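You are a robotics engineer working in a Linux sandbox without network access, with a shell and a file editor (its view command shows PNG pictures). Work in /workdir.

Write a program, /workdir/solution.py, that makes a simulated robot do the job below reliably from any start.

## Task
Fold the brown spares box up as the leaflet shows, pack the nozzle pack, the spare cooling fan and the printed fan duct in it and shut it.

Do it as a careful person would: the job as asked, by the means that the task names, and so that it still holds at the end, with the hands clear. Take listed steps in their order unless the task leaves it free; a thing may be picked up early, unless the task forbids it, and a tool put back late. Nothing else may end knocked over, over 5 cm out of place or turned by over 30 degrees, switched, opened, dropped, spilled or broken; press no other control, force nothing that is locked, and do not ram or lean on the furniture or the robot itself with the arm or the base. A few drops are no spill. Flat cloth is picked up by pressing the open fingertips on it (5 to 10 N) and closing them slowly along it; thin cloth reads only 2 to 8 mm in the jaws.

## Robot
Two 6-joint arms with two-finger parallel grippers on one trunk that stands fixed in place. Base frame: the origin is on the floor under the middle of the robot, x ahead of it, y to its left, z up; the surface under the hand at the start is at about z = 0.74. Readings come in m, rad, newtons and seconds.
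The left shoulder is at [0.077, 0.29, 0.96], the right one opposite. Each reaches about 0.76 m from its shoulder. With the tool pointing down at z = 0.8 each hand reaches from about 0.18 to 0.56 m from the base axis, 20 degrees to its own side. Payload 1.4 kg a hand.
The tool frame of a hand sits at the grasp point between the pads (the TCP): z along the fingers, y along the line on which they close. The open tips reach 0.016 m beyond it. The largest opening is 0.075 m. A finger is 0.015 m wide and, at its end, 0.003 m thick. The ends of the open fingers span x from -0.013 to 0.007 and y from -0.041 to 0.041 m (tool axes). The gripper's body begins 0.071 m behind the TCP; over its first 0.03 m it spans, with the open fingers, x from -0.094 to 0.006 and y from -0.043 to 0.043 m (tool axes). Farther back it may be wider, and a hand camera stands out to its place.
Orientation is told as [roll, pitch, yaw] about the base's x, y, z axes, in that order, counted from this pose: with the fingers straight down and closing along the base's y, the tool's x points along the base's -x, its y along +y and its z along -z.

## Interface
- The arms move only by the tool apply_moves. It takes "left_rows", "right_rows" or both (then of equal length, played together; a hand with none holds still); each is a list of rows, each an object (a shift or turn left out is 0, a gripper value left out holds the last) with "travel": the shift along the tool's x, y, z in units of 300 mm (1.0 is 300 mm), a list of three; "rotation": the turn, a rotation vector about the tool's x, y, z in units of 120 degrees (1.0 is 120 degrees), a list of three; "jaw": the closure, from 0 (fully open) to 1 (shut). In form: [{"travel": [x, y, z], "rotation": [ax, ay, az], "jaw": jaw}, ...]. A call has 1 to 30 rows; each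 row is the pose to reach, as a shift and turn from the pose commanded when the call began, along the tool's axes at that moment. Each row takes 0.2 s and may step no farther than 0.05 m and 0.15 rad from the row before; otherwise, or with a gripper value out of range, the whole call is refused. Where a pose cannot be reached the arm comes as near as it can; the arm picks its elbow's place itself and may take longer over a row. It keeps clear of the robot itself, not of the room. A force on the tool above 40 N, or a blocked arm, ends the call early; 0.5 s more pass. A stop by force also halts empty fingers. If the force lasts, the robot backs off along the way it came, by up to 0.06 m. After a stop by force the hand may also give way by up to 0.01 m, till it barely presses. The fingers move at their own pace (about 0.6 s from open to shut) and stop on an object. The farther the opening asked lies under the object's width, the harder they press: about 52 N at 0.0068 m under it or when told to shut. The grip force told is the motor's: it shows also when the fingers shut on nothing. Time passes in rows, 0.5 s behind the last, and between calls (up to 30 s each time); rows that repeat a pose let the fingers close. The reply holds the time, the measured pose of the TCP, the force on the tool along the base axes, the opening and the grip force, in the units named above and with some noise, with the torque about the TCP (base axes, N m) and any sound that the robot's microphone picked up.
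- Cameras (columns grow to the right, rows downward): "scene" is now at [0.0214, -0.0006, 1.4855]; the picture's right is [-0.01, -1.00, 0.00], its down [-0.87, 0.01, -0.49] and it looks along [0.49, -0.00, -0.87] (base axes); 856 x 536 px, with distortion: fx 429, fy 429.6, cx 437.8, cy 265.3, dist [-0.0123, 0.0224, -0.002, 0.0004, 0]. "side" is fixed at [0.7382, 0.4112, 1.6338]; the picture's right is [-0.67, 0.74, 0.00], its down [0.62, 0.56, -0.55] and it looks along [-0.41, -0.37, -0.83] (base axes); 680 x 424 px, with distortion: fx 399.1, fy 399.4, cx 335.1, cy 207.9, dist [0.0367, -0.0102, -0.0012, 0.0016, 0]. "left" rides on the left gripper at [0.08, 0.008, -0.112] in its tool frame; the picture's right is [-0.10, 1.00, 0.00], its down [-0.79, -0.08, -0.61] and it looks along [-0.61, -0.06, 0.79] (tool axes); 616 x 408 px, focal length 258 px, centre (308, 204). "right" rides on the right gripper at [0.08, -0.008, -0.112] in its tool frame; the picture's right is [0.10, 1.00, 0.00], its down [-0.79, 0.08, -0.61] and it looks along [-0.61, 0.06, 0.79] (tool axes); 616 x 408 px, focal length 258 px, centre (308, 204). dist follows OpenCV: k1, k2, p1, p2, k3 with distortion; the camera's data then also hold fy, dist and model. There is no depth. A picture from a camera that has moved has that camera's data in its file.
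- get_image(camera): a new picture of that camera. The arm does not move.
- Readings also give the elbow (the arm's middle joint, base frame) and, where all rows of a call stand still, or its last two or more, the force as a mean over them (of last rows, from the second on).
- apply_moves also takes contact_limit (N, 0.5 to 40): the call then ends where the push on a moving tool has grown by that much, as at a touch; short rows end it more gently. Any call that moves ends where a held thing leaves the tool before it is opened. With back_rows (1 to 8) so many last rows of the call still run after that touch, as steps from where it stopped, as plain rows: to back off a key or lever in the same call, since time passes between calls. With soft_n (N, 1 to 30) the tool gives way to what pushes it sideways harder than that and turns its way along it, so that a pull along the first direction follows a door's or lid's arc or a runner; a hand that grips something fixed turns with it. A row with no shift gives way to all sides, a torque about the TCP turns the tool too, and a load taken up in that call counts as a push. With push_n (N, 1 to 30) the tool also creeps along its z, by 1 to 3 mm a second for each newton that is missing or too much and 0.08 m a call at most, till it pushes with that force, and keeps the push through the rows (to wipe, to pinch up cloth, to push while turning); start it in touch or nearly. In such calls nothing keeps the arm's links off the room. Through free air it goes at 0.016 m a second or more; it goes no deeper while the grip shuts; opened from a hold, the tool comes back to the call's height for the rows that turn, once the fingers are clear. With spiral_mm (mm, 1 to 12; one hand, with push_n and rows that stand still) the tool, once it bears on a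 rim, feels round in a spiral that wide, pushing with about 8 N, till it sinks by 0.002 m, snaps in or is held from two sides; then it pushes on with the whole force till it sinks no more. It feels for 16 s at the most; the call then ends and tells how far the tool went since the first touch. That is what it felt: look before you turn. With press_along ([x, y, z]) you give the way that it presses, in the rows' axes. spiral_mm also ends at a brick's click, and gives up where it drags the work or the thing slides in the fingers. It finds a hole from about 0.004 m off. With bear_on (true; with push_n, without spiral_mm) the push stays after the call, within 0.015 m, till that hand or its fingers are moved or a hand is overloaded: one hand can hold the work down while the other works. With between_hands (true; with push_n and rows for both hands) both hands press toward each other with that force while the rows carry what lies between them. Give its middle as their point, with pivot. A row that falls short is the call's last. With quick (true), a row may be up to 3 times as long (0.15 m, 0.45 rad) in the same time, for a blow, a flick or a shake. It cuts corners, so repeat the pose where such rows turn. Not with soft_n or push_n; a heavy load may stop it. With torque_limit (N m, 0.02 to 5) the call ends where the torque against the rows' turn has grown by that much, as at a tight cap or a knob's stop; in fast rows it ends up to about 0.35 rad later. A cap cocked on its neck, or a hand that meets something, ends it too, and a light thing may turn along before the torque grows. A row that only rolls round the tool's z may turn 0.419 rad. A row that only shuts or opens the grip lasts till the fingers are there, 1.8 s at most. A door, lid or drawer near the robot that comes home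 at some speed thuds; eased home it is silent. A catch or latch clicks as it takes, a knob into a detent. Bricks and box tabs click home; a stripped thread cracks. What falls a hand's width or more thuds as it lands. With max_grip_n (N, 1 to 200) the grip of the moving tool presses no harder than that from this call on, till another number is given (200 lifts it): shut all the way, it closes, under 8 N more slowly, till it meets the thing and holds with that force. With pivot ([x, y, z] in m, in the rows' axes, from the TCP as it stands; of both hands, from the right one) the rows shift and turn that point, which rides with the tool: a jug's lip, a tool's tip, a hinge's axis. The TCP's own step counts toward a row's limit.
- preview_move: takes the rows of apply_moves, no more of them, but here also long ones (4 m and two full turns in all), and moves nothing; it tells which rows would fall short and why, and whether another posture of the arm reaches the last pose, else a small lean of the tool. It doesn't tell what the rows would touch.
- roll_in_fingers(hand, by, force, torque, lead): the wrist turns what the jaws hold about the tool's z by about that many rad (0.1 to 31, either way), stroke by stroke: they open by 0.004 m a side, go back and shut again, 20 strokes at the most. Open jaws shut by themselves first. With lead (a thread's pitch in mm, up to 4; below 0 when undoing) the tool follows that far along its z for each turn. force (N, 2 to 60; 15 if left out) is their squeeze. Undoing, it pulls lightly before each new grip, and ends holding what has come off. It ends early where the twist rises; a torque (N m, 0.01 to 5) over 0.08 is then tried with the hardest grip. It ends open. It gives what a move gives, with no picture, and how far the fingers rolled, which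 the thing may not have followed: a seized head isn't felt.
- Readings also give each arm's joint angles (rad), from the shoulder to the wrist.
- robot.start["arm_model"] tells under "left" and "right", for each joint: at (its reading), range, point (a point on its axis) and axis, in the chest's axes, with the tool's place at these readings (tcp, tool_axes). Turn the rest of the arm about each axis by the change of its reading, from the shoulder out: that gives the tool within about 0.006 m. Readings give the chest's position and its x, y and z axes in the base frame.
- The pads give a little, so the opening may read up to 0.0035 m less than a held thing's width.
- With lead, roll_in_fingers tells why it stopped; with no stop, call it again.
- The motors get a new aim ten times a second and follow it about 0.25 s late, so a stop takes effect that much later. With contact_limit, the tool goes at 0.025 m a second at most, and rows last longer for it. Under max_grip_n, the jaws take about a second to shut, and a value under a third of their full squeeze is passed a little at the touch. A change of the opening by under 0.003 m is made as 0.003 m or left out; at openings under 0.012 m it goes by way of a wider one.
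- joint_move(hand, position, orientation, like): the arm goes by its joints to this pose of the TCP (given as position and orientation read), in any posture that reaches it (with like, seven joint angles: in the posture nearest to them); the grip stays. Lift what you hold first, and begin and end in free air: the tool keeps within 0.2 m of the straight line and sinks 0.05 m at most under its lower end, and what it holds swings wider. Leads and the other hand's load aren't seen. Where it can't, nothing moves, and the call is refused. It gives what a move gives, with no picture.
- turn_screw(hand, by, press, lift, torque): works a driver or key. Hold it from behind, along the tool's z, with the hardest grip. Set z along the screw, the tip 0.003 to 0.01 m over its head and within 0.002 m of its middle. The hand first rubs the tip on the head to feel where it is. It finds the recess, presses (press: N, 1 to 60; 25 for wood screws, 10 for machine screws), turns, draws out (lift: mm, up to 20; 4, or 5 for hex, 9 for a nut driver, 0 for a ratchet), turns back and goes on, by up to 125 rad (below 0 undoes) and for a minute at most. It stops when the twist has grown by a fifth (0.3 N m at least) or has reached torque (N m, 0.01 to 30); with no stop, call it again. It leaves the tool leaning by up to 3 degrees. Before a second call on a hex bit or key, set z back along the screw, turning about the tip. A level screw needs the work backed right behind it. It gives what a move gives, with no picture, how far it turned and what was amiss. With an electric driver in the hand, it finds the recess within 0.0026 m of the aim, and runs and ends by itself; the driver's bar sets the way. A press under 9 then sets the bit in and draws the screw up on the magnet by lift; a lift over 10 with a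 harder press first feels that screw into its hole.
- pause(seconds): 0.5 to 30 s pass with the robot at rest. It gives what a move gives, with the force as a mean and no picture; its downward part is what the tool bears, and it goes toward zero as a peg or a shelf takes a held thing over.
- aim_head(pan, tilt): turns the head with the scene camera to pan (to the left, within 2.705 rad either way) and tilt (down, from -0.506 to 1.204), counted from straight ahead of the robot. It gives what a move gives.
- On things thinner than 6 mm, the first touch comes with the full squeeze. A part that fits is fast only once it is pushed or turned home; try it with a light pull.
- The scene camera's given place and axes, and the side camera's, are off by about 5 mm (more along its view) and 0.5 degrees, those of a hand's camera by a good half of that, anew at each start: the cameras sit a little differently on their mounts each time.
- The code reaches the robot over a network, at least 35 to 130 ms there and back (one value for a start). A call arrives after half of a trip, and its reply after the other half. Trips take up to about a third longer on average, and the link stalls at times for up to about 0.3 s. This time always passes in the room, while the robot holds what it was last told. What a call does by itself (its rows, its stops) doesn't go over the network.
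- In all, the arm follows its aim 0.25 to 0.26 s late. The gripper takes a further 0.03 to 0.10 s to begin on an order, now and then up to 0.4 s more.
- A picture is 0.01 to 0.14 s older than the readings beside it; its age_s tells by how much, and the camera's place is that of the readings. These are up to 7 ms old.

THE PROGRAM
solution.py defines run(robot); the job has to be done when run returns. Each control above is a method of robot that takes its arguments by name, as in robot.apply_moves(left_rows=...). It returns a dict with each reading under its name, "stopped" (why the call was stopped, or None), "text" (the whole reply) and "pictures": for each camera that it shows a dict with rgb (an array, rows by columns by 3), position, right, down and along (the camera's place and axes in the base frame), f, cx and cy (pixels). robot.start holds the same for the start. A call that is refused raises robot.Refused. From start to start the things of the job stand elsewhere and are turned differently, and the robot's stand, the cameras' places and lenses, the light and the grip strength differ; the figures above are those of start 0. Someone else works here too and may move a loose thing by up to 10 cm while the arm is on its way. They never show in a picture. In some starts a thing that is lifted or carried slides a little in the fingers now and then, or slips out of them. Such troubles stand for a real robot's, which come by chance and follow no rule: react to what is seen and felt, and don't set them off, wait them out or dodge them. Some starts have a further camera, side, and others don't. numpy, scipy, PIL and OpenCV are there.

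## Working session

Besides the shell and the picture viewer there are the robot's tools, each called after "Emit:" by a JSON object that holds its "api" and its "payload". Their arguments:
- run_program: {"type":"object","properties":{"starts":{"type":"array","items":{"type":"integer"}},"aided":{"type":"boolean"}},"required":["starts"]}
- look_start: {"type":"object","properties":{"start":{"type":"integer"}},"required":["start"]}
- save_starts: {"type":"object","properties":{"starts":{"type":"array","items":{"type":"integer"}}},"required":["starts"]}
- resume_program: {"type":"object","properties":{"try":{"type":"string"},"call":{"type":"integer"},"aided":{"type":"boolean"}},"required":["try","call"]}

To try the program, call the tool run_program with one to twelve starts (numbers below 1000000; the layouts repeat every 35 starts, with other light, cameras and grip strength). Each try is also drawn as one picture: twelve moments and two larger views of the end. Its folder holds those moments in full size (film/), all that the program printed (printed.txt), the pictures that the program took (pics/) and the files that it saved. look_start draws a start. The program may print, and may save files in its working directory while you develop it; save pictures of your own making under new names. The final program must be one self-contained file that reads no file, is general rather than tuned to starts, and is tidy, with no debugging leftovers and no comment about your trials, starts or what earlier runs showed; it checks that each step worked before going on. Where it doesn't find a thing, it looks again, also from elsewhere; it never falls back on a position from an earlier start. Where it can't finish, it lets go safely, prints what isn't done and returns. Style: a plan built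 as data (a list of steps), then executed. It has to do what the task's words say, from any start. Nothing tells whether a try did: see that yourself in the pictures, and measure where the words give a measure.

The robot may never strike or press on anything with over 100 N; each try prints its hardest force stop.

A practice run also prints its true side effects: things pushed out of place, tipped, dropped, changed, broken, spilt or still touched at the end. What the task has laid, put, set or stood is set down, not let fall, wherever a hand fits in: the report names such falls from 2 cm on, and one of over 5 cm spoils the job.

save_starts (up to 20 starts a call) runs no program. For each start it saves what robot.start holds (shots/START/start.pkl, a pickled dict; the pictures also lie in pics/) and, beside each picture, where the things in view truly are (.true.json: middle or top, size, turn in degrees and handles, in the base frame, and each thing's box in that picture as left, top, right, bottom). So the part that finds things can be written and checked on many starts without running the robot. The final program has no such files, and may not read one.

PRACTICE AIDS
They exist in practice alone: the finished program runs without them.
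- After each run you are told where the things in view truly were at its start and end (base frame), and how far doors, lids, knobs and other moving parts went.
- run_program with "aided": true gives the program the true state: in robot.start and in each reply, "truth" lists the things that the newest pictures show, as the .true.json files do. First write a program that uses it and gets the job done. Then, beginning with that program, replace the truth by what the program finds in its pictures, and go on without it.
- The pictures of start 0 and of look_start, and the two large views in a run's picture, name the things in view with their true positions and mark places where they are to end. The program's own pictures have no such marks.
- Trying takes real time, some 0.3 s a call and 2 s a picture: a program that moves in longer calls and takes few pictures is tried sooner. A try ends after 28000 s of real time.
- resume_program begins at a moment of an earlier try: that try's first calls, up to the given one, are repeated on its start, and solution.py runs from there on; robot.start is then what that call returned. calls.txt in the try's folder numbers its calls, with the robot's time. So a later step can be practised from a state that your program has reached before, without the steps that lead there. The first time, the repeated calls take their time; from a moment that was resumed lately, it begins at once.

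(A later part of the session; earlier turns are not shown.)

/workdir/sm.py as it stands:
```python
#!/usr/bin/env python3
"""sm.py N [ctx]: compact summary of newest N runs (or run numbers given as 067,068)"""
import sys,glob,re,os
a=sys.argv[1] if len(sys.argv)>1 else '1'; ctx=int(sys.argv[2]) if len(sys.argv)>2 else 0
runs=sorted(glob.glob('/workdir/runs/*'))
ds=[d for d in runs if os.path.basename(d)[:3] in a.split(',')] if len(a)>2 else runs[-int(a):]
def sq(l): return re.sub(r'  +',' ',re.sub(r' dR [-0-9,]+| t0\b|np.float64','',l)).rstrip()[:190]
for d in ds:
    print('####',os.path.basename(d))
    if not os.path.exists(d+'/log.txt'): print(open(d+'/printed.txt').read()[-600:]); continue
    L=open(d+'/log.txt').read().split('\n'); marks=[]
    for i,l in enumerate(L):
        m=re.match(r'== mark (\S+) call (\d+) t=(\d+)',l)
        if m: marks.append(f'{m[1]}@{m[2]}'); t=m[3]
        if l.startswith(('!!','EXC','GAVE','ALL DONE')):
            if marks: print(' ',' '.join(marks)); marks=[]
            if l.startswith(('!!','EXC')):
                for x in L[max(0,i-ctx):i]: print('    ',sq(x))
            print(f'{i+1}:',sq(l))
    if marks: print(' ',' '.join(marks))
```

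Emit:
{"api": "run_program", "payload": {"starts": [56,63,64,65,66,67,68], "aided": true}}

```text
start 56: the program ran to its end; ended at 1693 s after 552 calls; force stops 0; side effects: none; picture: runs/085_start56/film.png
truly, at the start (base frame, m): brown spares box middle [0.391, 0.098, 0.741], turned -22.0 degrees; nozzle pack middle [0.469, -0.228, 0.758], turned 69.0 degrees; brown spares box inside top [0.392, 0.099, 0.743], turned -22.0 degrees; spare cooling fan middle [0.628, -0.288, 0.759], turned 69.0 degrees; printed fan duct middle [0.549, -0.258, 0.759], turned 69.0 degrees; brown spares box left front ear middle [0.253, 0.051, 0.741], turned to -0.0 degrees (shut 90.0, open 0.0); brown spares box left side middle [0.288, 0.139, 0.741], turned to -0.0 degrees (shut 90.0, open 0.0); brown spares box front wall middle [0.356, 0.011, 0.741], turned to -0.0 degrees (shut 90.0, open 0.0); brown spares box wall top middle [0.346, -0.015, 0.741], turned to -0.0 degrees (shut 90.0, open 0.0); brown spares box inner wall middle [0.336, -0.041, 0.741], turned to 0.0 degrees (shut 90.0, open 0.0); brown spares box left back ear middle [0.323, 0.226, 0.741], turned to 0.0 degrees (shut 90.0, open 0.0); brown spares box back wall middle [0.426, 0.185, 0.741], turned to -0.0 degrees (shut 90.0, open 0.0); brown spares box right front ear middle [0.459, -0.032, 0.741], turned to -0.0 degrees (shut 90.0, open 0.0); brown spares box right side middle [0.494, 0.056, 0.741], turned to -0.0 degrees (shut 90.0, open 0.0); brown spares box left lid wing middle [0.367, 0.307, 0.741], turned to 0.0 degrees (shut 90.0, open 0.0); brown spares box lid middle [0.459, 0.267, 0.741], turned to -0.0 degrees (shut 90.0, open 0.0)
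truly, at the end (base frame, m): brown spares box middle [0.4, 0.15, 0.741], turned 1.0 degrees; nozzle pack middle [0.401, 0.126, 0.752], turned -179.0 degrees; brown spares box inside top [0.4, 0.151, 0.743], turned 1.0 degrees; spare cooling fan middle [0.432, 0.18, 0.753], turned 91.0 degrees; printed fan duct middle [0.368, 0.189, 0.753], turned -178.0 degrees; brown spares box left back ear middle [0.34, 0.214, 0.766], turned to 89.8 degrees (shut 90.0, open 0.0); brown spares box back wall middle [0.399, 0.22, 0.766], turned to 87.7 degrees (shut 90.0, open 0.0); brown spares box right back ear middle [0.458, 0.216, 0.766], turned to 89.8 degrees (shut 90.0, open 0.0); brown spares box left lid wing middle [0.321, 0.153, 0.769], turned to 98.7 degrees (shut 90.0, open 0.0); brown spares box lid middle [0.4, 0.157, 0.787], turned to 95.1 degrees (shut 90.0, open 0.0); spares order board middle [0.553, -0.26, 0.744], turned 69.0 degrees; brown spares box left side middle [0.314, 0.148, 0.766], turned to 89.8 degrees (shut 90.0, open 0.0); brown spares box right lid wing middle [0.479, 0.156, 0.769], turned to 99.7 degrees (shut 90.0, open 0.0)
truly, parts that move: brown spares box left front ear turns from 90 (shut) to 0 (open) degrees: -0 at the start, -14.8 to 154.5 on the way, 89.6 at the end; brown spares box left side turns from 90 (shut) to 0 (open) degrees: -0 at the start, -0 to 142.6 on the way, 89.8 at the end; brown spares box front wall turns from 90 (shut) to 0 (open) degrees: -0 at the start, -0.2 to 91.3 on the way, 89.4 at the end; brown spares box wall top turns from 90 (shut) to 0 (open) degrees: -0 at the start, -0.9 to 93.9 on the way, 91.9 at the end; brown spares box inner wall turns from 90 (shut) to 0 (open) degrees: 0 at the start, 0 to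 155 on the way, 87.2 at the end; brown spares box left back ear turns from 90 (shut) to 0 (open) degrees: 0 at the start, -14.8 to 154.4 on the way, 89.8 at the end; brown spares box back wall turns from 90 (shut) to 0 (open) degrees: -0 at the start, -0.3 to 90.6 on the way, 87.7 at the end; brown spares box right front ear turns from 90 (shut) to 0 (open) degrees: -0 at the start, -45.5 to 154.2 on the way, 89.6 at the end
fold an ear in: a move fell short
fold an ear in: a move fell short
pack the fan duct: the fingers have missed the fan duct

start 63: the program ran to its end; ended at 1377 s after 463 calls; force stops 0; side effects: none; picture: runs/085_start63/film.png
truly, at the start (base frame, m): brown spares box middle [0.435, 0.151, 0.741], turned 26.0 degrees; nozzle pack middle [0.376, -0.196, 0.758], turned 86.0 degrees; brown spares box inside top [0.434, 0.153, 0.743], turned 26.0 degrees; spare cooling fan middle [0.546, -0.207, 0.759], turned 86.0 degrees; printed fan duct middle [0.461, -0.201, 0.759], turned 86.0 degrees; brown spares box left side middle [0.335, 0.102, 0.741], turned to -0.0 degrees (shut 90.0, open 0.0); brown spares box left back ear middle [0.294, 0.186, 0.741], turned to 0.0 degrees (shut 90.0, open 0.0); brown spares box back wall middle [0.394, 0.235, 0.741], turned to -0.0 degrees (shut 90.0, open 0.0); brown spares box left front ear middle [0.376, 0.017, 0.741], turned to -0.0 degrees (shut 90.0, open 0.0); brown spares box left lid wing middle [0.263, 0.274, 0.741], turned to 0.0 degrees (shut 90.0, open 0.0); brown spares box front wall middle [0.476, 0.067, 0.741], turned to -0.0 degrees (shut 90.0, open 0.0); brown spares box lid middle [0.355, 0.315, 0.741], turned to 0.0 degrees (shut 90.0, open 0.0);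 brown spares box wall top middle [0.488, 0.042, 0.741], turned to -0.0 degrees (shut 90.0, open 0.0); brown spares box inner wall middle [0.5, 0.017, 0.741], turned to 0.0 degrees (shut 90.0, open 0.0); brown spares box right side middle [0.535, 0.2, 0.741], turned to -0.0 degrees (shut 90.0, open 0.0); brown spares box right back ear middle [0.494, 0.284, 0.741], turned to 0.0 degrees (shut 90.0, open 0.0)
truly, at the end (base frame, m): brown spares box middle [0.408, 0.137, 0.741], turned 2.0 degrees; nozzle pack middle [0.415, 0.109, 0.752], turned -179.0 degrees; brown spares box inside top [0.408, 0.139, 0.743], turned 2.0 degrees; spare cooling fan middle [0.439, 0.167, 0.753], turned 92.0 degrees; printed fan duct middle [0.375, 0.167, 0.753], turned 179.0 degrees; brown spares box left back ear middle [0.347, 0.201, 0.766], turned to 89.5 degrees (shut 90.0, open 0.0); brown spares box back wall middle [0.406, 0.207, 0.766], turned to 87.6 degrees (shut 90.0, open 0.0); brown spares box right back ear middle [0.465, 0.205, 0.766], turned to 89.5 degrees (shut 90.0, open 0.0); brown spares box lid middle [0.408, 0.144, 0.789], turned to 93.9 degrees (shut 90.0, open 0.0); brown spares box left lid wing middle [0.329, 0.139, 0.771], turned to 99.9 degrees (shut 90.0, open 0.0); spares order board middle [0.466, -0.202, 0.744], turned 86.0 degrees; brown spares box left side middle [0.322, 0.134, 0.766], turned to 89.8 degrees (shut 90.0, open 0.0); brown spares box right lid wing middle [0.487, 0.144, 0.771], turned to 99.0 degrees (shut 90.0, open 0.0)
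truly, parts that move: brown spares box left side turns from 90 (shut) to 0 (open) degrees: -0 at the start, -0 to 141.5 on the way, 89.8 at the end; brown spares box left back ear turns from 90 (shut) to 0 (open) degrees: 0 at the start, -11.3 to 154.5 on the way, 89.5 at the end; brown spares box back wall turns from 90 (shut) to 0 (open) degrees: -0 at the start, -1.3 to 90.6 on the way, 87.6 at the end; brown spares box left front ear turns from 90 (shut) to 0 (open) degrees: -0 at the start, -11.1 to 154.7 on the way, 89.6 at the end; brown spares box left lid wing turns from 90 (shut) to 0 (open) degrees: 0 at the start, 0 to 168.4 on the way, 99.9 at the end; brown spares box front wall turns from 90 (shut) to 0 (open) degrees: -0 at the start, -0.3 to 90.6 on the way, 89.4 at the end; brown spares box lid turns from 90 (shut) to 0 (open) degrees: 0 at the start, 0 to 95.3 on the way, 93.9 at the end; brown spares box wall top turns from 90 (shut) to 0 (open) degrees: -0 at the start, -0.2 to 93.9 on the way, 91.8 at the end

start 64: the program ran to its end; ended at 1413 s after 481 calls; force stops 1, the hardest at 40 N; side effects: none; picture: runs/085_start64/film.png
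truly, at the start (base frame, m): brown spares box middle [0.464, 0.156, 0.741], turned -14.0 degrees; nozzle pack middle [0.598, -0.188, 0.758], turned -83.0 degrees; brown spares box inside top [0.465, 0.158, 0.743], turned -14.0 degrees; spare cooling fan middle [0.43, -0.209, 0.759], turned -83.0 degrees; printed fan duct middle [0.514, -0.198, 0.759], turned -83.0 degrees; brown spares box left front ear middle [0.333, 0.091, 0.741], turned to -0.0 degrees (shut 90.0, open 0.0); brown spares box left side middle [0.357, 0.183, 0.741], turned to -0.0 degrees (shut 90.0, open 0.0); brown spares box left back ear middle [0.38, 0.274, 0.741], turned to 0.0 degrees (shut 90.0, open 0.0); brown spares box front wall middle [0.441, 0.065, 0.741], turned to -0.0 degrees (shut 90.0, open 0.0); brown spares box wall top middle [0.434, 0.038, 0.741], turned to -0.0 degrees (shut 90.0, open 0.0); brown spares box inner wall middle [0.428, 0.011, 0.741], turned to -0.0 degrees (shut 90.0, open 0.0); brown spares box back wall middle [0.487, 0.247, 0.741], turned to -0.0 degrees (shut 90.0, open 0.0); brown spares box left lid wing middle [0.413, 0.36, 0.741], turned to 0.0 degrees (shut 90.0, open 0.0); brown spares box right front ear middle [0.549, 0.037, 0.741], turned to -0.0 degrees (shut 90.0, open 0.0); brown spares box right side middle [0.572, 0.129, 0.741], turned to -0.0 degrees (shut 90.0, open 0.0); brown spares box lid middle [0.509, 0.333, 0.741], turned to 0.0 degrees (shut 90.0, open 0.0)
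truly, at the end (base frame, m): brown spares box middle [0.404, 0.145, 0.741], turned 0.0 degrees; nozzle pack middle [0.403, 0.119, 0.752], turned -2.0 degrees; brown spares box inside top [0.404, 0.147, 0.743], turned 0.0 degrees; spare cooling fan middle [0.437, 0.178, 0.753], turned -1.0 degrees; printed fan duct middle [0.374, 0.184, 0.753], turned -90.0 degrees; brown spares box left back ear middle [0.345, 0.212, 0.766], turned to 89.5 degrees (shut 90.0, open 0.0); brown spares box back wall middle [0.404, 0.216, 0.766], turned to 87.7 degrees (shut 90.0, open 0.0); brown spares box right back ear middle [0.463, 0.211, 0.766], turned to 89.5 degrees (shut 90.0, open 0.0); brown spares box left lid wing middle [0.325, 0.151, 0.769], turned to 100.2 degrees (shut 90.0, open 0.0); brown spares box lid middle [0.404, 0.152, 0.787], turned to 95.3 degrees (shut 90.0, open 0.0); brown spares box left side middle [0.317, 0.146, 0.766], turned to 89.8 degrees (shut 90.0, open 0.0); spares order board middle [0.509, -0.199, 0.744], turned -83.0 degrees; brown spares box right lid wing middle [0.483, 0.15, 0.769], turned to 99.9 degrees (shut 90.0, open 0.0); brown spares box right side middle [0.491, 0.145, 0.766], turned to 89.8 degrees (shut 90.0, open 0.0)
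truly, parts that move: brown spares box left front ear turns from 90 (shut) to 0 (open) degrees: -0 at the start, -17.2 to 154.4 on the way, 89.6 at the end; brown spares box left side turns from 90 (shut) to 0 (open) degrees: -0 at the start, -0 to 142.1 on the way, 89.8 at the end; brown spares box left back ear turns from 90 (shut) to 0 (open) degrees: 0 at the start, -17.2 to 153.9 on the way, 89.5 at the end; brown spares box front wall turns from 90 (shut) to 0 (open) degrees: -0 at the start, -0.1 to 90.7 on the way, 89.4 at the end; brown spares box wall top turns from 90 (shut) to 0 (open) degrees: -0 at the start, -0 to 93.4 on the way, 91.8 at the end; brown spares box inner wall turns from 90 (shut) to 0 (open) degrees: -0 at the start, -0 to 154.8 on the way, 87.4 at the end; brown spares box back wall turns from 90 (shut) to 0 (open) degrees: -0 at the start, -1.1 to 90.6 on the way, 87.7 at the end; brown spares box left lid wing turns from 90 (shut) to 0 (open) degrees: 0 at the start, 0 to 168.9 on the way, 100.2 at the end

start 65: the program ran to its end; ended at 1423 s after 488 calls; force stops 0; side effects: none; picture: runs/085_start65/film.png
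truly, at the start (base frame, m): brown spares box middle [0.406, 0.064, 0.741], turned -8.0 degrees; nozzle pack middle [0.528, -0.223, 0.758], turned -38.0 degrees; brown spares box inside top [0.406, 0.066, 0.743], turned -8.0 degrees; spare cooling fan middle [0.424, -0.357, 0.759], turned -38.0 degrees; printed fan duct middle [0.476, -0.29, 0.759], turned -38.0 degrees; brown spares box left side middle [0.295, 0.08, 0.741], turned to -0.0 degrees (shut 90.0, open 0.0); brown spares box left back ear middle [0.308, 0.172, 0.741], turned to 0.0 degrees (shut 90.0, open 0.0); brown spares box left front ear middle [0.283, -0.014, 0.741], turned to -0.0 degrees (shut 90.0, open 0.0); brown spares box back wall middle [0.418, 0.157, 0.741], turned to -0.0 degrees (shut 90.0, open 0.0); brown spares box front wall middle [0.393, -0.029, 0.741], turned to -0.0 degrees (shut 90.0, open 0.0); brown spares box wall top middle [0.389, -0.056, 0.741], turned to -0.0 degrees (shut 90.0, open 0.0); brown spares box inner wall middle [0.385, -0.083, 0.741], turned to 0.0 degrees (shut 90.0, open 0.0); brown spares box left lid wing middle [0.332, 0.262, 0.741], turned to 0.0 degrees (shut 90.0, open 0.0); brown spares box right side middle [0.516, 0.049, 0.741], turned to -0.0 degrees (shut 90.0, open 0.0); brown spares box lid middle [0.431, 0.245, 0.741], turned to -0.0 degrees (shut 90.0, open 0.0); brown spares box right back ear middle [0.528, 0.142, 0.741], turned to 0.0 degrees (shut 90.0, open 0.0)
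truly, at the end (base frame, m): brown spares box middle [0.406, 0.134, 0.741], turned 2.0 degrees; nozzle pack middle [0.407, 0.104, 0.752], turned 1.0 degrees; brown spares box inside top [0.405, 0.136, 0.743], turned 2.0 degrees; spare cooling fan middle [0.434, 0.168, 0.753], turned 91.0 degrees; printed fan duct middle [0.375, 0.167, 0.753], turned 2.0 degrees; spares order board middle [0.475, -0.294, 0.744], turned -38.0 degrees; brown spares box left back ear middle [0.344, 0.198, 0.766], turned to 89.4 degrees (shut 90.0, open 0.0); brown spares box back wall middle [0.403, 0.204, 0.766], turned to 87.6 degrees (shut 90.0, open 0.0); brown spares box right back ear middle [0.462, 0.202, 0.766], turned to 89.4 degrees (shut 90.0, open 0.0); brown spares box lid middle [0.405, 0.141, 0.788], turned to 95.0 degrees (shut 90.0, open 0.0); brown spares box left lid wing middle [0.326, 0.136, 0.769], turned to 98.1 degrees (shut 90.0, open 0.0); brown spares box left side middle [0.319, 0.131, 0.766], turned to 89.8 degrees (shut 90.0, open 0.0); brown spares box right lid wing middle [0.484, 0.142, 0.769], turned to 100.3 degrees (shut 90.0, open 0.0); yellow towel middle [0.675, 0.589, 0.765], its own corners [[0.705, 0.689, 0.748], [0.605, 0.608, 0.741], [0.649, 0.468, 0.743], [0.724, 0.636, 0.755]], 20% lying open; brown spares box right side middle [0.492, 0.138, 0.766], turned to 89.8 degrees (shut 90.0, open 0.0)
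truly, parts that move: brown spares box left side turns from 90 (shut) to 0 (open) degrees: -0 at the start, -0 to 143.2 on the way, 89.8 at the end; brown spares box left back ear turns from 90 (shut) to 0 (open) degrees: 0 at the start, -14.9 to 153.9 on the way, 89.4 at the end; brown spares box left front ear turns from 90 (shut) to 0 (open) degrees: -0 at the start, -14.7 to 154.1 on the way, 89.6 at the end; brown spares box back wall turns from 90 (shut) to 0 (open) degrees: -0 at the start, -1.6 to 90.6 on the way, 87.6 at the end; brown spares box front wall turns from 90 (shut) to 0 (open) degrees: -0 at the start, -0.1 to 90.8 on the way, 89.4 at the end; brown spares box wall top turns from 90 (shut) to 0 (open) degrees: -0 at the start, -0 to 93.9 on the way, 91.8 at the end; brown spares box inner wall turns from 90 (shut) to 0 (open) degrees: 0 at the start, 0 to 154.8 on the way, 87.4 at the end; brown spares box left lid wing turns from 90 (shut) to 0 (open) degrees: 0 at the start, 0 to 165.3 on the way, 98.1 at the end

start 66: the program ran to its end; ended at 1391 s after 452 calls; force stops 0; side effects: none; picture: runs/085_start66/film.png
truly, at the start (base frame, m): brown spares box middle [0.395, 0.177, 0.741], turned 17.0 degrees; nozzle pack middle [0.395, -0.153, 0.758], turned 105.0 degrees; brown spares box inside top [0.395, 0.179, 0.743], turned 17.0 degrees; spare cooling fan middle [0.559, -0.11, 0.759], turned 105.0 degrees; printed fan duct middle [0.477, -0.132, 0.759], turned 105.0 degrees; brown spares box left side middle [0.289, 0.145, 0.741], turned to 0.0 degrees (shut 90.0, open 0.0); brown spares box left back ear middle [0.262, 0.234, 0.741], turned to 0.0 degrees (shut 90.0, open 0.0); brown spares box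 left front ear middle [0.317, 0.054, 0.741], turned to -0.0 degrees (shut 90.0, open 0.0); brown spares box back wall middle [0.368, 0.267, 0.741], turned to -0.0 degrees (shut 90.0, open 0.0); brown spares box front wall middle [0.422, 0.088, 0.741], turned to -0.0 degrees (shut 90.0, open 0.0); brown spares box wall top middle [0.431, 0.061, 0.741], turned to -0.0 degrees (shut 90.0, open 0.0); brown spares box left lid wing middle [0.245, 0.325, 0.741], turned to 0.0 degrees (shut 90.0, open 0.0); spares order board middle [0.482, -0.131, 0.744], turned 105.0 degrees; brown spares box inner wall middle [0.439, 0.035, 0.741], turned to -0.0 degrees (shut 90.0, open 0.0); brown spares box lid middle [0.342, 0.352, 0.741], turned to 0.0 degrees (shut 90.0, open 0.0); brown spares box right side middle [0.501, 0.21, 0.741], turned to -0.0 degrees (shut 90.0, open 0.0)
truly, at the end (base frame, m): brown spares box middle [0.407, 0.145, 0.741], turned 3.0 degrees; nozzle pack middle [0.407, 0.116, 0.752], turned -176.0 degrees; brown spares box inside top [0.407, 0.146, 0.743], turned 3.0 degrees; spare cooling fan middle [0.435, 0.191, 0.753], turned -178.0 degrees; printed fan duct middle [0.375, 0.175, 0.753], turned -177.0 degrees; brown spares box left back ear middle [0.345, 0.207, 0.766], turned to 89.6 degrees (shut 90.0, open 0.0); brown spares box back wall middle [0.403, 0.215, 0.766], turned to 87.7 degrees (shut 90.0, open 0.0); brown spares box right back ear middle [0.463, 0.214, 0.766], turned to 89.5 degrees (shut 90.0, open 0.0); brown spares box lid middle [0.407, 0.152, 0.787], turned to 95.3 degrees (shut 90.0, open 0.0); brown spares box left lid wing middle [0.328, 0.145, 0.769], turned to 100.1 degrees (shut 90.0, open 0.0); brown spares box left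 side middle [0.321, 0.14, 0.766], turned to 89.8 degrees (shut 90.0, open 0.0); brown spares box right lid wing middle [0.486, 0.154, 0.769], turned to 98.9 degrees (shut 90.0, open 0.0); brown spares box right side middle [0.494, 0.149, 0.766], turned to 89.8 degrees (shut 90.0, open 0.0)
truly, parts that move: brown spares box left side turns from 90 (shut) to 0 (open) degrees: 0 at the start, 0 to 141.5 on the way, 89.8 at the end; brown spares box left back ear turns from 90 (shut) to 0 (open) degrees: 0 at the start, -14.7 to 154.5 on the way, 89.6 at the end; brown spares box left front ear turns from 90 (shut) to 0 (open) degrees: -0 at the start, -14.7 to 153.5 on the way, 89.6 at the end; brown spares box back wall turns from 90 (shut) to 0 (open) degrees: -0 at the start, -1.4 to 90.6 on the way, 87.7 at the end; brown spares box front wall turns from 90 (shut) to 0 (open) degrees: -0 at the start, -0.1 to 90.6 on the way, 89.4 at the end; brown spares box wall top turns from 90 (shut) to 0 (open) degrees: -0 at the start, -0 to 93.9 on the way, 91.8 at the end; brown spares box left lid wing turns from 90 (shut) to 0 (open) degrees: 0 at the start, 0 to 168.5 on the way, 100.1 at the end; brown spares box inner wall turns from 90 (shut) to 0 (open) degrees: -0 at the start, -0 to 154.8 on the way, 87.4 at the end

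start 67: the program ran to its end; ended at 1211 s after 430 calls; force stops 0; side effects: none; picture: runs/085_start67/film.png
truly, at the start (base frame, m): brown spares box middle [0.419, 0.044, 0.741], turned -4.0 degrees; nozzle pack middle [0.453, -0.388, 0.758], turned -169.0 degrees; brown spares box inside top [0.419, 0.046, 0.743], turned -4.0 degrees; spare cooling fan middle [0.422, -0.221, 0.759], turned -169.0 degrees; printed fan duct middle [0.438, -0.305, 0.759], turned -169.0 degrees; brown spares box left side middle [0.309, 0.053, 0.741], turned to -0.0 degrees (shut 90.0, open 0.0); brown spares box left back ear middle [0.316, 0.146, 0.741], turned to 0.0 degrees (shut 90.0, open 0.0); brown spares box left front ear middle [0.301, -0.042, 0.741], turned to -0.0 degrees (shut 90.0, open 0.0); spares order board middle [0.437, -0.3, 0.744], turned -169.0 degrees; brown spares box inner wall middle [0.408, -0.105, 0.741], turned to 0.0 degrees (shut 90.0, open 0.0); brown spares box back wall middle [0.427, 0.138, 0.741], turned to -0.0 degrees (shut 90.0, open 0.0); brown spares box left lid wing middle [0.334, 0.237, 0.741], turned to 0.0 degrees (shut 90.0, open 0.0); brown spares box front wall middle [0.412, -0.049, 0.741], turned to -0.0 degrees (shut 90.0, open 0.0); brown spares box wall top middle [0.41, -0.077, 0.741], turned to -0.0 degrees (shut 90.0, open 0.0); brown spares box lid middle [0.434, 0.226, 0.741], turned to -0.0 degrees (shut 90.0, open 0.0); brown spares box right side middle [0.53, 0.035, 0.741], turned to -0.0 degrees (shut 90.0, open 0.0)
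truly, at the end (base frame, m): brown spares box middle [0.415, 0.136, 0.742], turned 0.0 degrees; nozzle pack middle [0.453, -0.388, 0.758], turned -169.0 degrees; brown spares box inside top [0.415, 0.138, 0.743], turned 0.0 degrees; spare cooling fan middle [0.422, -0.221, 0.759], turned -169.0 degrees; printed fan duct middle [0.438, -0.305, 0.759], turned -169.0 degrees; brown spares box left back ear middle [0.355, 0.201, 0.767], turned to 91.4 degrees (shut 90.0, open 0.0); brown spares box left side middle [0.328, 0.136, 0.766], turned to 88.0 degrees (shut 90.0, open 0.0); brown spares box right back ear middle [0.475, 0.201, 0.767], turned to 91.4 degrees (shut 90.0, open 0.0); brown spares box back wall middle [0.415, 0.23, 0.742], turned to -0.0 degrees (shut 90.0, open 0.0); brown spares box inner wall middle [0.415, 0.061, 0.791], turned to 82.9 degrees (shut 90.0, open 0.0); brown spares box left lid wing middle [0.315, 0.322, 0.742], turned to 0.1 degrees (shut 90.0, open 0.0); brown spares box lid middle [0.415, 0.319, 0.742], turned to 0.0 degrees (shut 90.0, open 0.0); brown spares box left front ear middle [0.357, 0.069, 0.767], turned to 87.4 degrees (shut 90.0, open 0.0); brown spares box right side middle [0.502, 0.136, 0.766], turned to 88.0 degrees (shut 90.0, open 0.0); brown spares box wall top middle [0.415, 0.037, 0.784], turned to 35.2 degrees (shut 90.0, open 0.0); brown spares box front wall middle [0.415, 0.052, 0.761], turned to 52.5 degrees (shut 90.0, open 0.0)
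truly, parts that move: brown spares box left side turns from 90 (shut) to 0 (open) degrees: -0 at the start, -0 to 148.2 on the way, 88 at the end; brown spares box left back ear turns from 90 (shut) to 0 (open) degrees: 0 at the start, -27.8 to 154.4 on the way, 91.4 at the end; brown spares box left front ear turns from 90 (shut) to 0 (open) degrees: -0 at the start, -27.8 to 154.5 on the way, 87.4 at the end; brown spares box inner wall turns from 90 (shut) to 0 (open) degrees: 0 at the start, 0 to 154.9 on the way, 82.9 at the end; brown spares box back wall turns from 90 (shut) to 0 (open) degrees: -0 at the start, -1.1 to 1.1 on the way, -0 at the end; brown spares box left lid wing turns from 90 (shut) to 0 (open) degrees: 0 at the start, 0 to 0.1 on the way, 0.1 at the end; brown spares box front wall turns from 90 (shut) to 0 (open) degrees: -0 at the start, -0.1 to 90.8 on the way, 52.5 at the end; brown spares box wall top turns from 90 (shut) to 0 (open) degrees: -0 at the start, -0.2 to 71.9 on the way, 35.2 at the end
fold an ear in: a move fell short
fold an ear in: a move fell short
fold an ear in: a move fell short
fold an ear in: a move fell short
fold an ear in: a move fell short
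roll the front wall over till its tabs click: the tabs are not in their slots

start 68: the program ran to its end; ended at 1548 s after 502 calls; force stops 1, the hardest at 40 N; side effects: none; picture: runs/085_start68/film.png
truly, at the start (base frame, m): brown spares box middle [0.479, 0.245, 0.741], turned 24.0 degrees; nozzle pack middle [0.578, -0.065, 0.758], turned -28.0 degrees; brown spares box inside top [0.478, 0.246, 0.743], turned 24.0 degrees; spare cooling fan middle [0.498, -0.215, 0.759], turned -28.0 degrees; printed fan duct middle [0.538, -0.14, 0.759], turned -28.0 degrees; brown spares box left side middle [0.377, 0.2, 0.741], turned to -0.0 degrees (shut 90.0, open 0.0); brown spares box left front ear middle [0.415, 0.113, 0.741], turned to -0.0 degrees (shut 90.0, open 0.0); brown spares box left back ear middle [0.34, 0.286, 0.741], turned to 0.0 degrees (shut 90.0, open 0.0); brown spares box front wall middle [0.517, 0.159, 0.741], turned to -0.0 degrees (shut 90.0, open 0.0); brown spares box wall top middle [0.528, 0.133, 0.741], turned to -0.0 degrees (shut 90.0, open 0.0); brown spares box inner wall middle [0.539, 0.108, 0.741], turned to 0.0 degrees (shut 90.0, open 0.0); brown spares box left lid wing middle [0.313, 0.374, 0.741], turned to 0.0 degrees (shut 90.0, open 0.0); brown spares box back wall middle [0.442, 0.331, 0.741], turned to -0.0 degrees (shut 90.0, open 0.0); brown spares box lid middle [0.406, 0.412, 0.741], turned to 0.0 degrees (shut 90.0, open 0.0); brown spares box right side middle [0.581, 0.289, 0.741], turned to -0.0 degrees (shut 90.0, open 0.0); brown spares box right front ear middle [0.619, 0.202, 0.741], turned to -0.0 degrees (shut 90.0, open 0.0)
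truly, at the end (base frame, m): brown spares box middle [0.401, 0.15, 0.741], turned 2.0 degrees; nozzle pack middle [0.402, 0.117, 0.752], turned 2.0 degrees; brown spares box inside top [0.401, 0.151, 0.743], turned 2.0 degrees; spare cooling fan middle [0.429, 0.191, 0.753], turned 93.0 degrees; printed fan duct middle [0.37, 0.185, 0.753], turned 92.0 degrees; brown spares box left back ear middle [0.339, 0.213, 0.766], turned to 89.4 degrees (shut 90.0, open 0.0); brown spares box back wall middle [0.398, 0.22, 0.766], turned to 87.7 degrees (shut 90.0, open 0.0); brown spares box right back ear middle [0.457, 0.218, 0.766], turned to 89.4 degrees (shut 90.0, open 0.0); brown spares box lid middle [0.4, 0.157, 0.787], turned to 95.3 degrees (shut 90.0, open 0.0); brown spares box left lid wing middle [0.321, 0.151, 0.769], turned to 97.4 degrees (shut 90.0, open 0.0); brown spares box left side middle [0.314, 0.146, 0.766], turned to 89.7 degrees (shut 90.0, open 0.0); brown spares box right lid wing middle [0.479, 0.158, 0.769], turned to 99.7 degrees (shut 90.0, open 0.0); brown spares box right side middle [0.487, 0.153, 0.766], turned to 89.7 degrees (shut 90.0, open 0.0)
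truly, parts that move: brown spares box left side turns from 90 (shut) to 0 (open) degrees: -0 at the start, -0 to 143.2 on the way, 89.7 at the end; brown spares box left front ear turns from 90 (shut) to 0 (open) degrees: -0 at the start, -16.3 to 154.5 on the way, 89.6 at the end; brown spares box left back ear turns from 90 (shut) to 0 (open) degrees: 0 at the start, -16.3 to 154.6 on the way, 89.4 at the end; brown spares box front wall turns from 90 (shut) to 0 (open) degrees: -0 at the start, -0.2 to 90.9 on the way, 89.4 at the end; brown spares box wall top turns from 90 (shut) to 0 (open) degrees: -0 at the start, -0 to 93.9 on the way, 92 at the end; brown spares box inner wall turns from 90 (shut) to 0 (open) degrees: 0 at the start, 0 to 154.9 on the way, 87.1 at the end; brown spares box left lid wing turns from 90 (shut) to 0 (open) degrees: 0 at the start, 0 to 164.3 on the way, 97.4 at the end; brown spares box back wall turns from 90 (shut) to 0 (open) degrees: -0 at the start, -1.9 to 90.6 on the way, 87.7 at the end
pack the nozzle pack: the nozzle pack is not where it should be
```

```bash
cd /workdir && ./sm.py 085 | cut -c1-260; grep -n -B6 -A3 "fell short" runs/085_start67/log.txt | cut -c1-330 | head -90
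```

```text
#### 085_start56
  0@6 1@19 2@24 3@48 4@56 5@57 6@69 7@77 8@110 9@134 10@134
126: !! SETBACK a move fell short play < follow < bend_ear < fold_ear
142: !! SETBACK a move fell short play < follow < bend_ear < fold_ear
  11@205 12@222 13@238 14@254 15@262 16@286 17@293 18@344 19@360 20@393 21@417 22@432 23@453 24@454 25@466
368: !! SETBACK the fingers have missed the fan duct take_spare < pack
  26@494 27@506 28@552
425: ALL DONE
#### 085_start63
  0@6 1@19 2@24 3@39 4@47 5@48 6@61 7@93 8@101 9@117 10@117 11@133 12@150 13@167 14@183 15@191 16@207 17@215 18@266 19@282 20@315 21@339 22@354 23@374 24@375 25@387 26@399 27@413 28@463
360: ALL DONE
#### 085_start64
  0@6 1@19 2@24 3@48 4@56 5@57 6@69 7@77 8@117 9@133 10@140 11@156 12@173 13@189 14@206 15@214 16@238 17@245 18@297 19@313 20@337 21@361 22@377 23@397 24@398 25@410 26@422 27@434 28@481
372: ALL DONE
#### 085_start65
  0@6 1@19 2@24 3@48 4@55 5@56 6@68 7@100 8@100 9@116 10@116 11@132 12@150 13@167 14@183 15@191 16@215 17@222 18@274 19@290 20@322 21@370 22@386 23@405 24@406 25@418 26@430 27@442 28@488
377: ALL DONE
#### 085_start66
  0@6 1@19 2@24 3@48 4@55 5@56 6@68 7@92 8@100 9@116 10@116 11@131 12@148 13@165 14@181 15@189 16@205 17@212 18@270 19@286 20@311 21@335 22@350 23@370 24@371 25@383 26@395 27@407 28@452
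351: ALL DONE
#### 085_start67
  0@6 1@19 2@24 3@48 4@55 5@56 6@68 7@108 8@108 9@124 10@124 11@141
131: !! SETBACK a move fell short play < follow < bend_ear < fold_ear
148: !! SETBACK a move fell short play < follow < bend_ear < fold_ear
165: !! SETBACK a move fell short play < follow < bend_ear < fold_ear
182: !! SETBACK a move fell short play < follow < bend_ear < fold_ear
198: !! SETBACK a move fell short play < follow < bend_ear < fold_ear
  12@283 13@299 14@315 15@323 16@347 17@354
308: !! SETBACK the tabs are not in their slots lock_roll
310: EXC RuntimeError('too many setbacks') setback_log:2470 < carry_out:2354 < steps:2475 < <lambda>:2478
#### 085_start68
  0@6 1@19 2@24 3@48 4@55 5@56 6@67 7@75 8@115 9@139 10@146 11@162 12@179 13@196 14@213 15@221 16@245 17@252 18@305 19@321 20@345 21@377 22@392 23@412 24@413 25@425 26@437
359: !! SETBACK the nozzle pack is not where it should be sight < pack
  27@460 28@502
391: ALL DONE
125-  pin ((np.float64(-72.0), -100, 1.4), 135, -35, 0) 0.35
126-    look 145 r 283/364 -0,-2,0 [36/48] 
127-146 pinned r:-70,-95,8 e 2,5,7 dR 1,-1,0 F 0,0,14 g0/39 | box 2,4,1 y-0 t0 
128-    look 147 l 333/421 -1,-0,1 [103/104] 
129-149 grip 2.1 l:83,-111,28 e 1,1,-3 dR 0,-0,0 F 1,-1,-0 g2/50 | box 2,3,1 y-0 t0 fearR=6
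130-    >> 150 left hand out of reach, approached as far as the arm can: row 14 (row 14: the arm would meet the other arm; short by 0.004 m and 0.087 rad)
131:!! SETBACK a move fell short play < follow < bend_ear < fold_ear
132-150 at l:51,-95,29 e 0,0,0 dR 0,0,0 F 4,-2,1 g2/50 | r:-69,-96,8 e 3,4,6 dR 1,-1,0 F -0,-1,13 g0/38 | box 2,3,1 y-0 t0 fearR=51
133-    >> 153 right hand out of reach, approached as far as the arm can: row 17 (row 17: the arm would meet the other arm; short by 0.005 m and 0.0 rad)
134-  box 0.95 421,210,740 -1
--
142-  pin ((np.float64(-72.0), -100, 1.4), 135, -35, 0) 0.25
143-    look 171 r 247/345 -1,3,2 [30/45] 
144-172 pinned r:-71,-95,9 e 1,5,7 dR 1,-1,0 F 1,1,13 g0/0 | box 3,2,1 y-0 t0 fearR=23
145-    look 173 l 276/348 -2,1,2 [73/73] 
146-175 grip 2.1 l:69,-109,28 e -1,-1,-4 dR -0,0,0 F -2,1,1 g2/50 | box 2,4,1 y1 t0 
147-    >> 176 left hand out of reach, approached as far as the arm can: row 9 (row 9: the arm would meet the other arm; short by 0.002 m and 0.052 rad)
148:!! SETBACK a move fell short play < follow < bend_ear < fold_ear
149-176 at l:51,-97,29 e 0,0,0 dR 0,0,0 F 1,0,2 g2/50 | r:-69,-96,9 e 3,3,7 dR 1,-1,0 F -1,-2,12 g0/0 | box 2,4,1 y1 t0 fearR=51
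150-    >> 178 right hand out of reach, approached as far as the arm can: row 16 (row 16: the arm would meet the other arm; short by 0.005 m and 0.0 rad)
151-  box 0.95 422,211,740 -1
--
159-  pin ((np.float64(-72.0), -100, 1.4), 135, -35, 0) 0.26
160-    look 196 r 283/379 -0,-1,1 [35/47] 
161-197 pinned r:-70,-97,9 e 2,3,8 dR 1,-1,0 F -0,-0,12 g0/0 | box 2,3,1 y0 t0 fearR=24
162-    look 198 l 282/350 -2,-1,2 [73/73] 
163-200 grip 2.1 l:69,-108,30 e -0,-0,-1 dR -0,0,0 F -2,0,0 g2/50 | box 2,3,1 y0 t0 
164-    >> 201 left hand out of reach, approached as far as the arm can: row 10 (row 10: the arm would meet the other arm; short by 0.004 m and 0.087 rad)
165:!! SETBACK a move fell short play < follow < bend_ear < fold_ear
166-201 at l:51,-95,31 e 0,0,0 dR 0,0,0 F -1,-0,1 g2/50 | r:-71,-96,9 e 2,4,8 dR 1,-1,1 F -0,-0,13 g0/0 | box 2,3,1 y0 t0 fearR=53
167-    >> 203 right hand out of reach, approached as far as the arm can: row 16 (row 16: the arm would meet the other arm; short by 0.003 m and 0.0 rad)
168-  box 0.95 422,210,740 0
--
176-  pin ((np.float64(-72.0), -100, 1.4), 135, -35, 0) 0.26
177-    look 221 r 269/379 -3,4,1 [31/47] 
178-222 pinned r:-68,-97,10 e 4,3,9 dR 1,-1,-0 F -1,-0,14 g0/0 | box 1,6,1 y0 t0 fearR=26
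179-    look 223 l 252/351 -0,2,3 [55/70] 
180-225 grip 2.1 l:66,-107,28 e -1,0,-2 dR 0,0,0 F 1,-0,1 g2/51 | box 2,7,1 y0 t0 
181-    >> 226 left hand out of reach, approached as far as the arm can: row 9 (row 9: the arm would meet the other arm; short by 0.005 m and 0.122 rad)
182:!! SETBACK a move fell short play < follow < bend_ear < fold_ear
183-226 at l:52,-95,29 e 0,0,0 dR 0,0,0 F 2,-1,2 g2/50 | r:-69,-95,9 e 2,4,8 dR 1,-1,0 F -1,-0,13 g0/0 | box 2,7,1 y0 t0 fearR=50
184-  box 0.96 423,210,740 0
185-    look 235 l 419/482 4,-4,-0 [59/59] 
--
192-  pin ((np.float64(-72.0), -100, 1.4), 135, -35, 0) 0.29
193-    look 245 r 306/402 1,-2,-0 [39/50] 
194-246 pinned r:-68,-97,9 e 4,3,7 dR 1,-1,0 F -2,-5,14 g0/0 | box 2,5,1 y0 t0 fearR=26
195-    look 247 l 251/355 -0,1,2 [42/69] 
196-249 grip 2.1 l:66,-106,26 e -1,1,-5 dR -0,0,0 F -1,-0,-1 g2/50 | box 1,6,1 y0 t0 
197-    >> 250 left hand out of reach, approached as far as the arm can: row 8 (row 8: the arm would meet the other arm; short by 0.002 m and 0.052 rad)
198:!! SETBACK a move fell short play < follow < bend_ear < fold_ear
199-250 at l:53,-95,27 e 0,0,0 dR 0,0,0 F 5,-2,0 g2/50 | r:-68,-97,9 e 4,3,7 dR 1,-1,0 F -1,-1,13 g0/0 | box 1,6,1 y0 t0 fearR=50
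200-    >> 252 right hand out of reach, approached as far as the arm can: row 16 (row 16: the arm would meet the other arm; short by 0.005 m and 0.0 rad)
201-  box 0.94 424,214,740 0
```

```bash
cd /workdir && cat src/45_room.py; sed -n 110,155p src/20_arm.py; grep -h -A3 "bend fearR" runs/085_*/log.txt runs/082_*/log.txt runs/079_*/log.txt | grep -v "look\|^--" | sed 's/np.float64//; s/dR.*//' | paste - - - | cut -c1-200
```

```text
# ---------------------------------------------------------------- keeping clear

def hand_balls():
    """Balls that fill the hand: centre with the jaws shut, side that it opens to, radius."""
    rows = []
    for depth in (0.0015, 0.007, 0.013, 0.020, 0.027, 0.035, 0.044, 0.054, 0.064, 0.074):
        r = np.interp(depth, (0, 0.026, 0.046, 0.066), (0.003, 0.007, 0.015, 0.024)) / 2
        for x in np.linspace(0.007 - r, r - 0.005 - 0.93 * depth, 2 + int(depth / 0.016)):
            rows += [(x, side * r, REACH - depth, side, r) for side in (-1, 1)]
    rows += [(x, y, -0.087, 0, 0.017) for x in (-0.079, -0.056, -0.032, -0.009) for y in (-0.03, 0, 0.03)]
    rows += [(-0.044, 0, -0.115, 0, 0.033), (-0.044, 0, -0.15, 0, 0.033)]
    rows += [(0.08, 0, -0.112, 0, 0.022), (0.045, 0, -0.122, 0, 0.012), (0.015, 0, -0.122, 0, 0.012)]
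    rows = np.array(rows)
    return rows[:, :3], rows[:, 3], rows[:, 4]


HAND_BALLS, HAND_SIDES, HAND_RADII = hand_balls()
RADII = np.r_[HAND_RADII, 0.036, 0.036, np.full(9, 0.045)]
FINGER_BALLS = np.r_[HAND_SIDES != 0, np.zeros(11, bool)]


def balls(arm, q, gap):
    """Centres of the balls that fill hand and arm."""
    p, R, at, axes = arm.true_chain(q)
    hand = (HAND_BALLS + np.outer(HAND_SIDES, Y) * gap / 2) @ R.T + p
    return np.vstack([hand, at[4], at[4] + 0.025 * axes[4], np.linspace(at[3], at[2], 6),
                      np.linspace(at[2], at[1], 5)[1:4]])


def block_distance(points, middle, axes, half):
    beyond = abs((points - middle) @ axes) - half
    return norm(np.maximum(beyond, 0)) + np.minimum(beyond.max(-1), 0)


TRUNK = np.array([-0.037, 0, 0.437]), np.eye(3), np.array([0.2, 0.42, 0.437])
LEAFLET_SIZE, LEAFLET_LEAN = np.array([0.006, 0.42, 0.297]), 30


def leaflet_block(x, y, yaw):
    """The leaflet, from the middle of its foot."""
    axes = about(Z, yaw) @ about(Y, LEAFLET_LEAN)
    return np.array([x, y, TABLE]) + axes[:, 2] * LEAFLET_SIZE[2] / 2, axes, LEAFLET_SIZE / 2


class Room:
    """What the arms have to keep clear of."""

    def __init__(self, arms):
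        self.arms, self.blocks = arms, {"trunk": TRUNK}
        self.dice = np.random.default_rng(0)
        self.laden = None      # the hand that holds a spare

    def clearance(self, hand, q, gap, box=None, other=None):
        """Least room round the arm; without a box, the fingers may touch the table."""
        points = balls(self.arms[hand], q, gap)
        room = points[:, 2] - TABLE + (FINGER_BALLS if box is None else 0)
        for block in self.blocks.values():
            room = np.minimum(room, block_distance(points, *block))
        if box is not None:
            room = np.minimum(room, box.distance(points))
        if other is not None:
            room = np.minimum(room, (norm(points[:, None] - other) - RADII).min(1) - 0.015)
        return (room - RADII).min()

    def route(self, hand, first, last, gap, box, other, margin=0.025):
        """Postures that lead from first to last through free air."""
        arm = self.arms[hand]
        ends = [self.clearance(hand, q, gap, box, other) - 0.002 for q in (first, last)]

        def free(a, b):
            for share in self.dice.permutation(np.linspace(0, 1, int(abs(b - a).max() / 0.03) + 2)):
                q = a + (b - a) * share
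                wanted = min(margin, *(room + 0.03 * abs(q - end).max() for room, end in zip(ends, (first, last))))
                if self.clearance(hand, q, gap, box, other) < wanted:
                    return False
            return True

        def raised(q, lift):
            p, R = arm.true_chain(q)[:2]
            return arm.solve(p + lift, R, q, 0.15)[0]

        if free(first, last):
            return [last]
        for attempt in range(60):
            lifts = Z * (0.04 + 0.02 * min(attempt, 6)) + self.dice.normal(size=(2, 3)) * 0.05 * (attempt > 4)
            a, b = raised(first, lifts[0]), raised(last, lifts[1])
            middle = raised((a + b) / 2, Z * 0.05 + self.dice.normal(size=3) * 0.06) if attempt > 15 else (a + b) / 2
            if free(first, a) and free(b, last) and free(a, middle) and free(middle, b):
                return [a, middle, b, last]
        raise Setback(f"the {hand} arm finds no free way")

    def hides(self, eye, points):
        """Which points an arm hides from the eye."""
        hidden = np.zeros(len(points), bool)
        length = norm(points - eye)
        rays = (points - eye) / length[:, None]
        for hand, arm in self.arms.items():
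            centres = np.vstack([balls(arm, arm.q, arm.gap), arm.pose()[0]]) - eye
            radii = np.r_[RADII, arm.gap / 2 * (hand == self.laden)]
            ahead = rays @ centres.T
            inside = norm(centres) ** 2 - ahead ** 2 < (1.2 * radii + 0.004 * (radii > 0)) ** 2
            hidden |= (inside & (ahead > radii) & (ahead < length[:, None]) & (norm(centres) > 1.6 * radii)
                       & (norm(centres) > 0.045)).any(1)
        return hidden


        slack = BACKLASH * np.tanh((aim - q) / 0.002)
        return e["zero"] + e["play"] + (USUAL_FLEX + e["flex"]) * self.load(q, aim) - slack

    def true_chain(self, q, aim=None):
        p, R, points, axes = self.chain(q + self.slip(q, q if aim is None else aim))
        foot, tilt = self.points[0], turn(self.errors["foot"][3:])
        shift = foot + self.errors["foot"][:3]
        return tilt @ (p - foot) + shift, tilt @ R, (points - foot) @ tilt.T + shift, axes @ tilt.T

    def pose(self):
        return self.true_chain(self.q, self.aim)[:2]

    def solve(self, p, R, q, margin=0.03):
        """Readings at which the tool truly has this pose, and what is left to go (m)."""
        foot, tilt = self.points[0], turn(self.errors["foot"][3:])
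        p, R = tilt.T @ (p - foot - self.errors["foot"][:3]) + foot, tilt.T @ R
        low, high = self.limits[0] + margin, self.limits[1] - margin
        for _ in range(2):
            slip, last = self.slip(q, q), np.inf
            for _ in range(30):
                here, axes_here, points, axes = self.chain(q + slip)
                error = np.r_[p - here, 0.2 * rotvec(R @ axes_here.T)]
                left = norm(error)
                if left < 5e-5 or abs(last - left) < 1e-5:
                    break
                J = self.jacobian(here, points, axes) * np.array([1, 1, 1, 0.2, 0.2, 0.2])[:, None]
                step = damped(J, error)
                stuck = (q <= low) & (step < 0) | (q >= high) & (step > 0)
                if stuck.any():
                    step = damped(J * ~stuck, error)
                q, last = np.clip(q + step, low, high), left
            if left > 0.01:
                break
        return q, left

    def straining(self, q, point, force, torque):
        """How far beyond q to aim so that the tool exerts this force at point, and this torque."""
        _, _, points, axes = self.true_chain(q)
        return self.jacobian(point, points, axes).T @ np.r_[force, torque] * (1 / SERVO + USUAL_FLEX)

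    def stiffness(self, point):
        """Force per shift at a point of the tool."""
        J = self.jacobian(point, *self.true_chain(self.q)[2:])[:3]
        return np.linalg.inv(J * (1 / SERVO + USUAL_FLEX) @ J.T)


  bend fearR 117,-106,180,1 [  1. 155.]	  pin (((-72.0), -100, 1.4), 135, -35, 0) 0.2	210 pinned r:-74,-93,5 e -2,7,3 
  bend fearR 117,-106,180,1 [  1. 155.]	  pin (((-72.0), -100, 1.4), 135, -35, 0) 0.22	138 pinned r:-75,-97,5 e -3,3,3 
  bend fearR 117,-106,180,1 [  7. 155.]	  pin (((-72.0), -100, 1.4), 135, -35, 0) 0.38	161 pinned r:-69,-96,9 e 3,4,7 
  bend fearR 117,-106,180,1 [  1. 155.]	  pin (((-72.0), -100, 1.4), 135, -35, 0) 0.21	138 pinned r:-71,-95,7 e 1,5,5 
  bend fearR 117,-106,180,1 [ -6. 155.]	  pin (((-72.0), -100, 1.4), 135, -35, 0) 0.17	136 pinned r:-67,-96,9 e 5,4,7 
  bend fearR 117,-106,180,1 [  6. 155.]	  pin (((-72.0), -100, 1.4), 135, -35, 0) 0.35	146 pinned r:-70,-95,8 e 2,5,7 
  bend fearR 117,-106,180,1 [ 23. 155.]	  pin (((-72.0), -100, 1.4), 135, -35, 0) 0.25	172 pinned r:-71,-95,9 e 1,5,7 
  bend fearR 117,-106,180,1 [ 24. 155.]	  pin (((-72.0), -100, 1.4), 135, -35, 0) 0.26	197 pinned r:-70,-97,9 e 2,3,8 
  bend fearR 117,-106,180,1 [ 26. 155.]	  pin (((-72.0), -100, 1.4), 135, -35, 0) 0.26	222 pinned r:-68,-97,10 e 4,3,9 
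  bend fearR 117,-106,180,1 [ 26. 155.]	  pin (((-72.0), -100, 1.4), 135, -35, 0) 0.29	246 pinned r:-68,-97,9 e 4,3,7 
  bend fearR 117,-106,180,1 [ 26. 155.]	  pin (((-72.0), -100, 1.4), 135, -45, 0) 0.28	271 pinned r:-67,-95,9 e 5,5,8 
  bend fearR 117,-106,180,1 [ -5. 155.]	  pin (((-72.0), -100, 1.4), 135, -35, 0) 0.24	167 pinned r:-67,-98,8 e 5,2,7 
  bend fearR 117,-106,180,1 [ -2. 155.]	  pin (((-72.0), -100, 1.4), 135, -45, 0) 0.19	153 pinned r:-69,-92,9 e 3,8,8 
  bend fearR 117,-106,180,1 [ 36. 155.]	  pin (((-72.0), -100, 1.4), 135, -35, 0) 0.24	170 pinned r:-72,-93,10 e 0,7,8 
  bend fearR 117,-106,180,1 [  0. 155.]	  pin (((-72.0), -100, 1.4), 135, -35, 0) 0.15	145 pinned r:-69,-97,8 e 3,3,7 
  bend fearR 117,-106,180,1 [  2. 155.]	  pin (((-72.0), -100, 1.4), 135, -35, 0) 0.24	137 pinned r:-64,-93,15 e 8,7,13 
  bend fearR 117,-106,180,1 [  6. 155.]	  pin (((-72.0), -100, 1.4), 135, -35, 0) 0.01	176 pinned r:-67,-98,11 e 5,2,10 
  bend fearR 117,-106,180,1 [ -4. 155.]	  pin (((-72.0), -100, 1.4), 135, -45, 0) 0.21	152 pinned r:-72,-98,2 e -0,2,1 
  bend fearR 117,-106,180,1 [  3. 155.]	  pin (((-72.0), -100, 1.4), 135, -35, 0) 0.25	140 pinned r:-74,-95,6 e -2,5,5 
  bend fearR 117,-106,180,1 [  1. 155.]	  pin (((-72.0), -100, 1.4), 135, -35, 0) 0.11	158 pinned r:-70,-96,8 e 2,4,7 
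  bend fearR 117,-106,180,1 [ -5. 155.]	  pin (((-72.0), -100, 1.4), 135, -35, 0) 0.12	156 pinned r:-73,-97,4 e -1,3,3 
  bend fearR 117,-106,180,1 [ -1. 155.]	  pin (((-72.0), -100, 1.4), 135, -35, 0) 0.32	146 pinned r:-73,-93,7 e -1,7,6 
  bend fearR 117,-106,180,1 [  2. 155.]	  pin (((-72.0), -100, 1.4), 135, -35, 0) 0.17	151 pinned r:-69,-98,6 e 3,2,5 
  bend fearR 117,-106,180,1 [  4. 155.]	  pin (((-72.0), -100, 1.4), 135, -35, 0) 0.16	189 pinned r:-72,-95,7 e -0,5,5 
  bend fearR 117,-106,180,1 [ -2. 155.]	  pin (((-72.0), -100, 1.4), 135, -35, 0) 0.17	145 pinned r:-70,-94,9 e 2,6,8 
```

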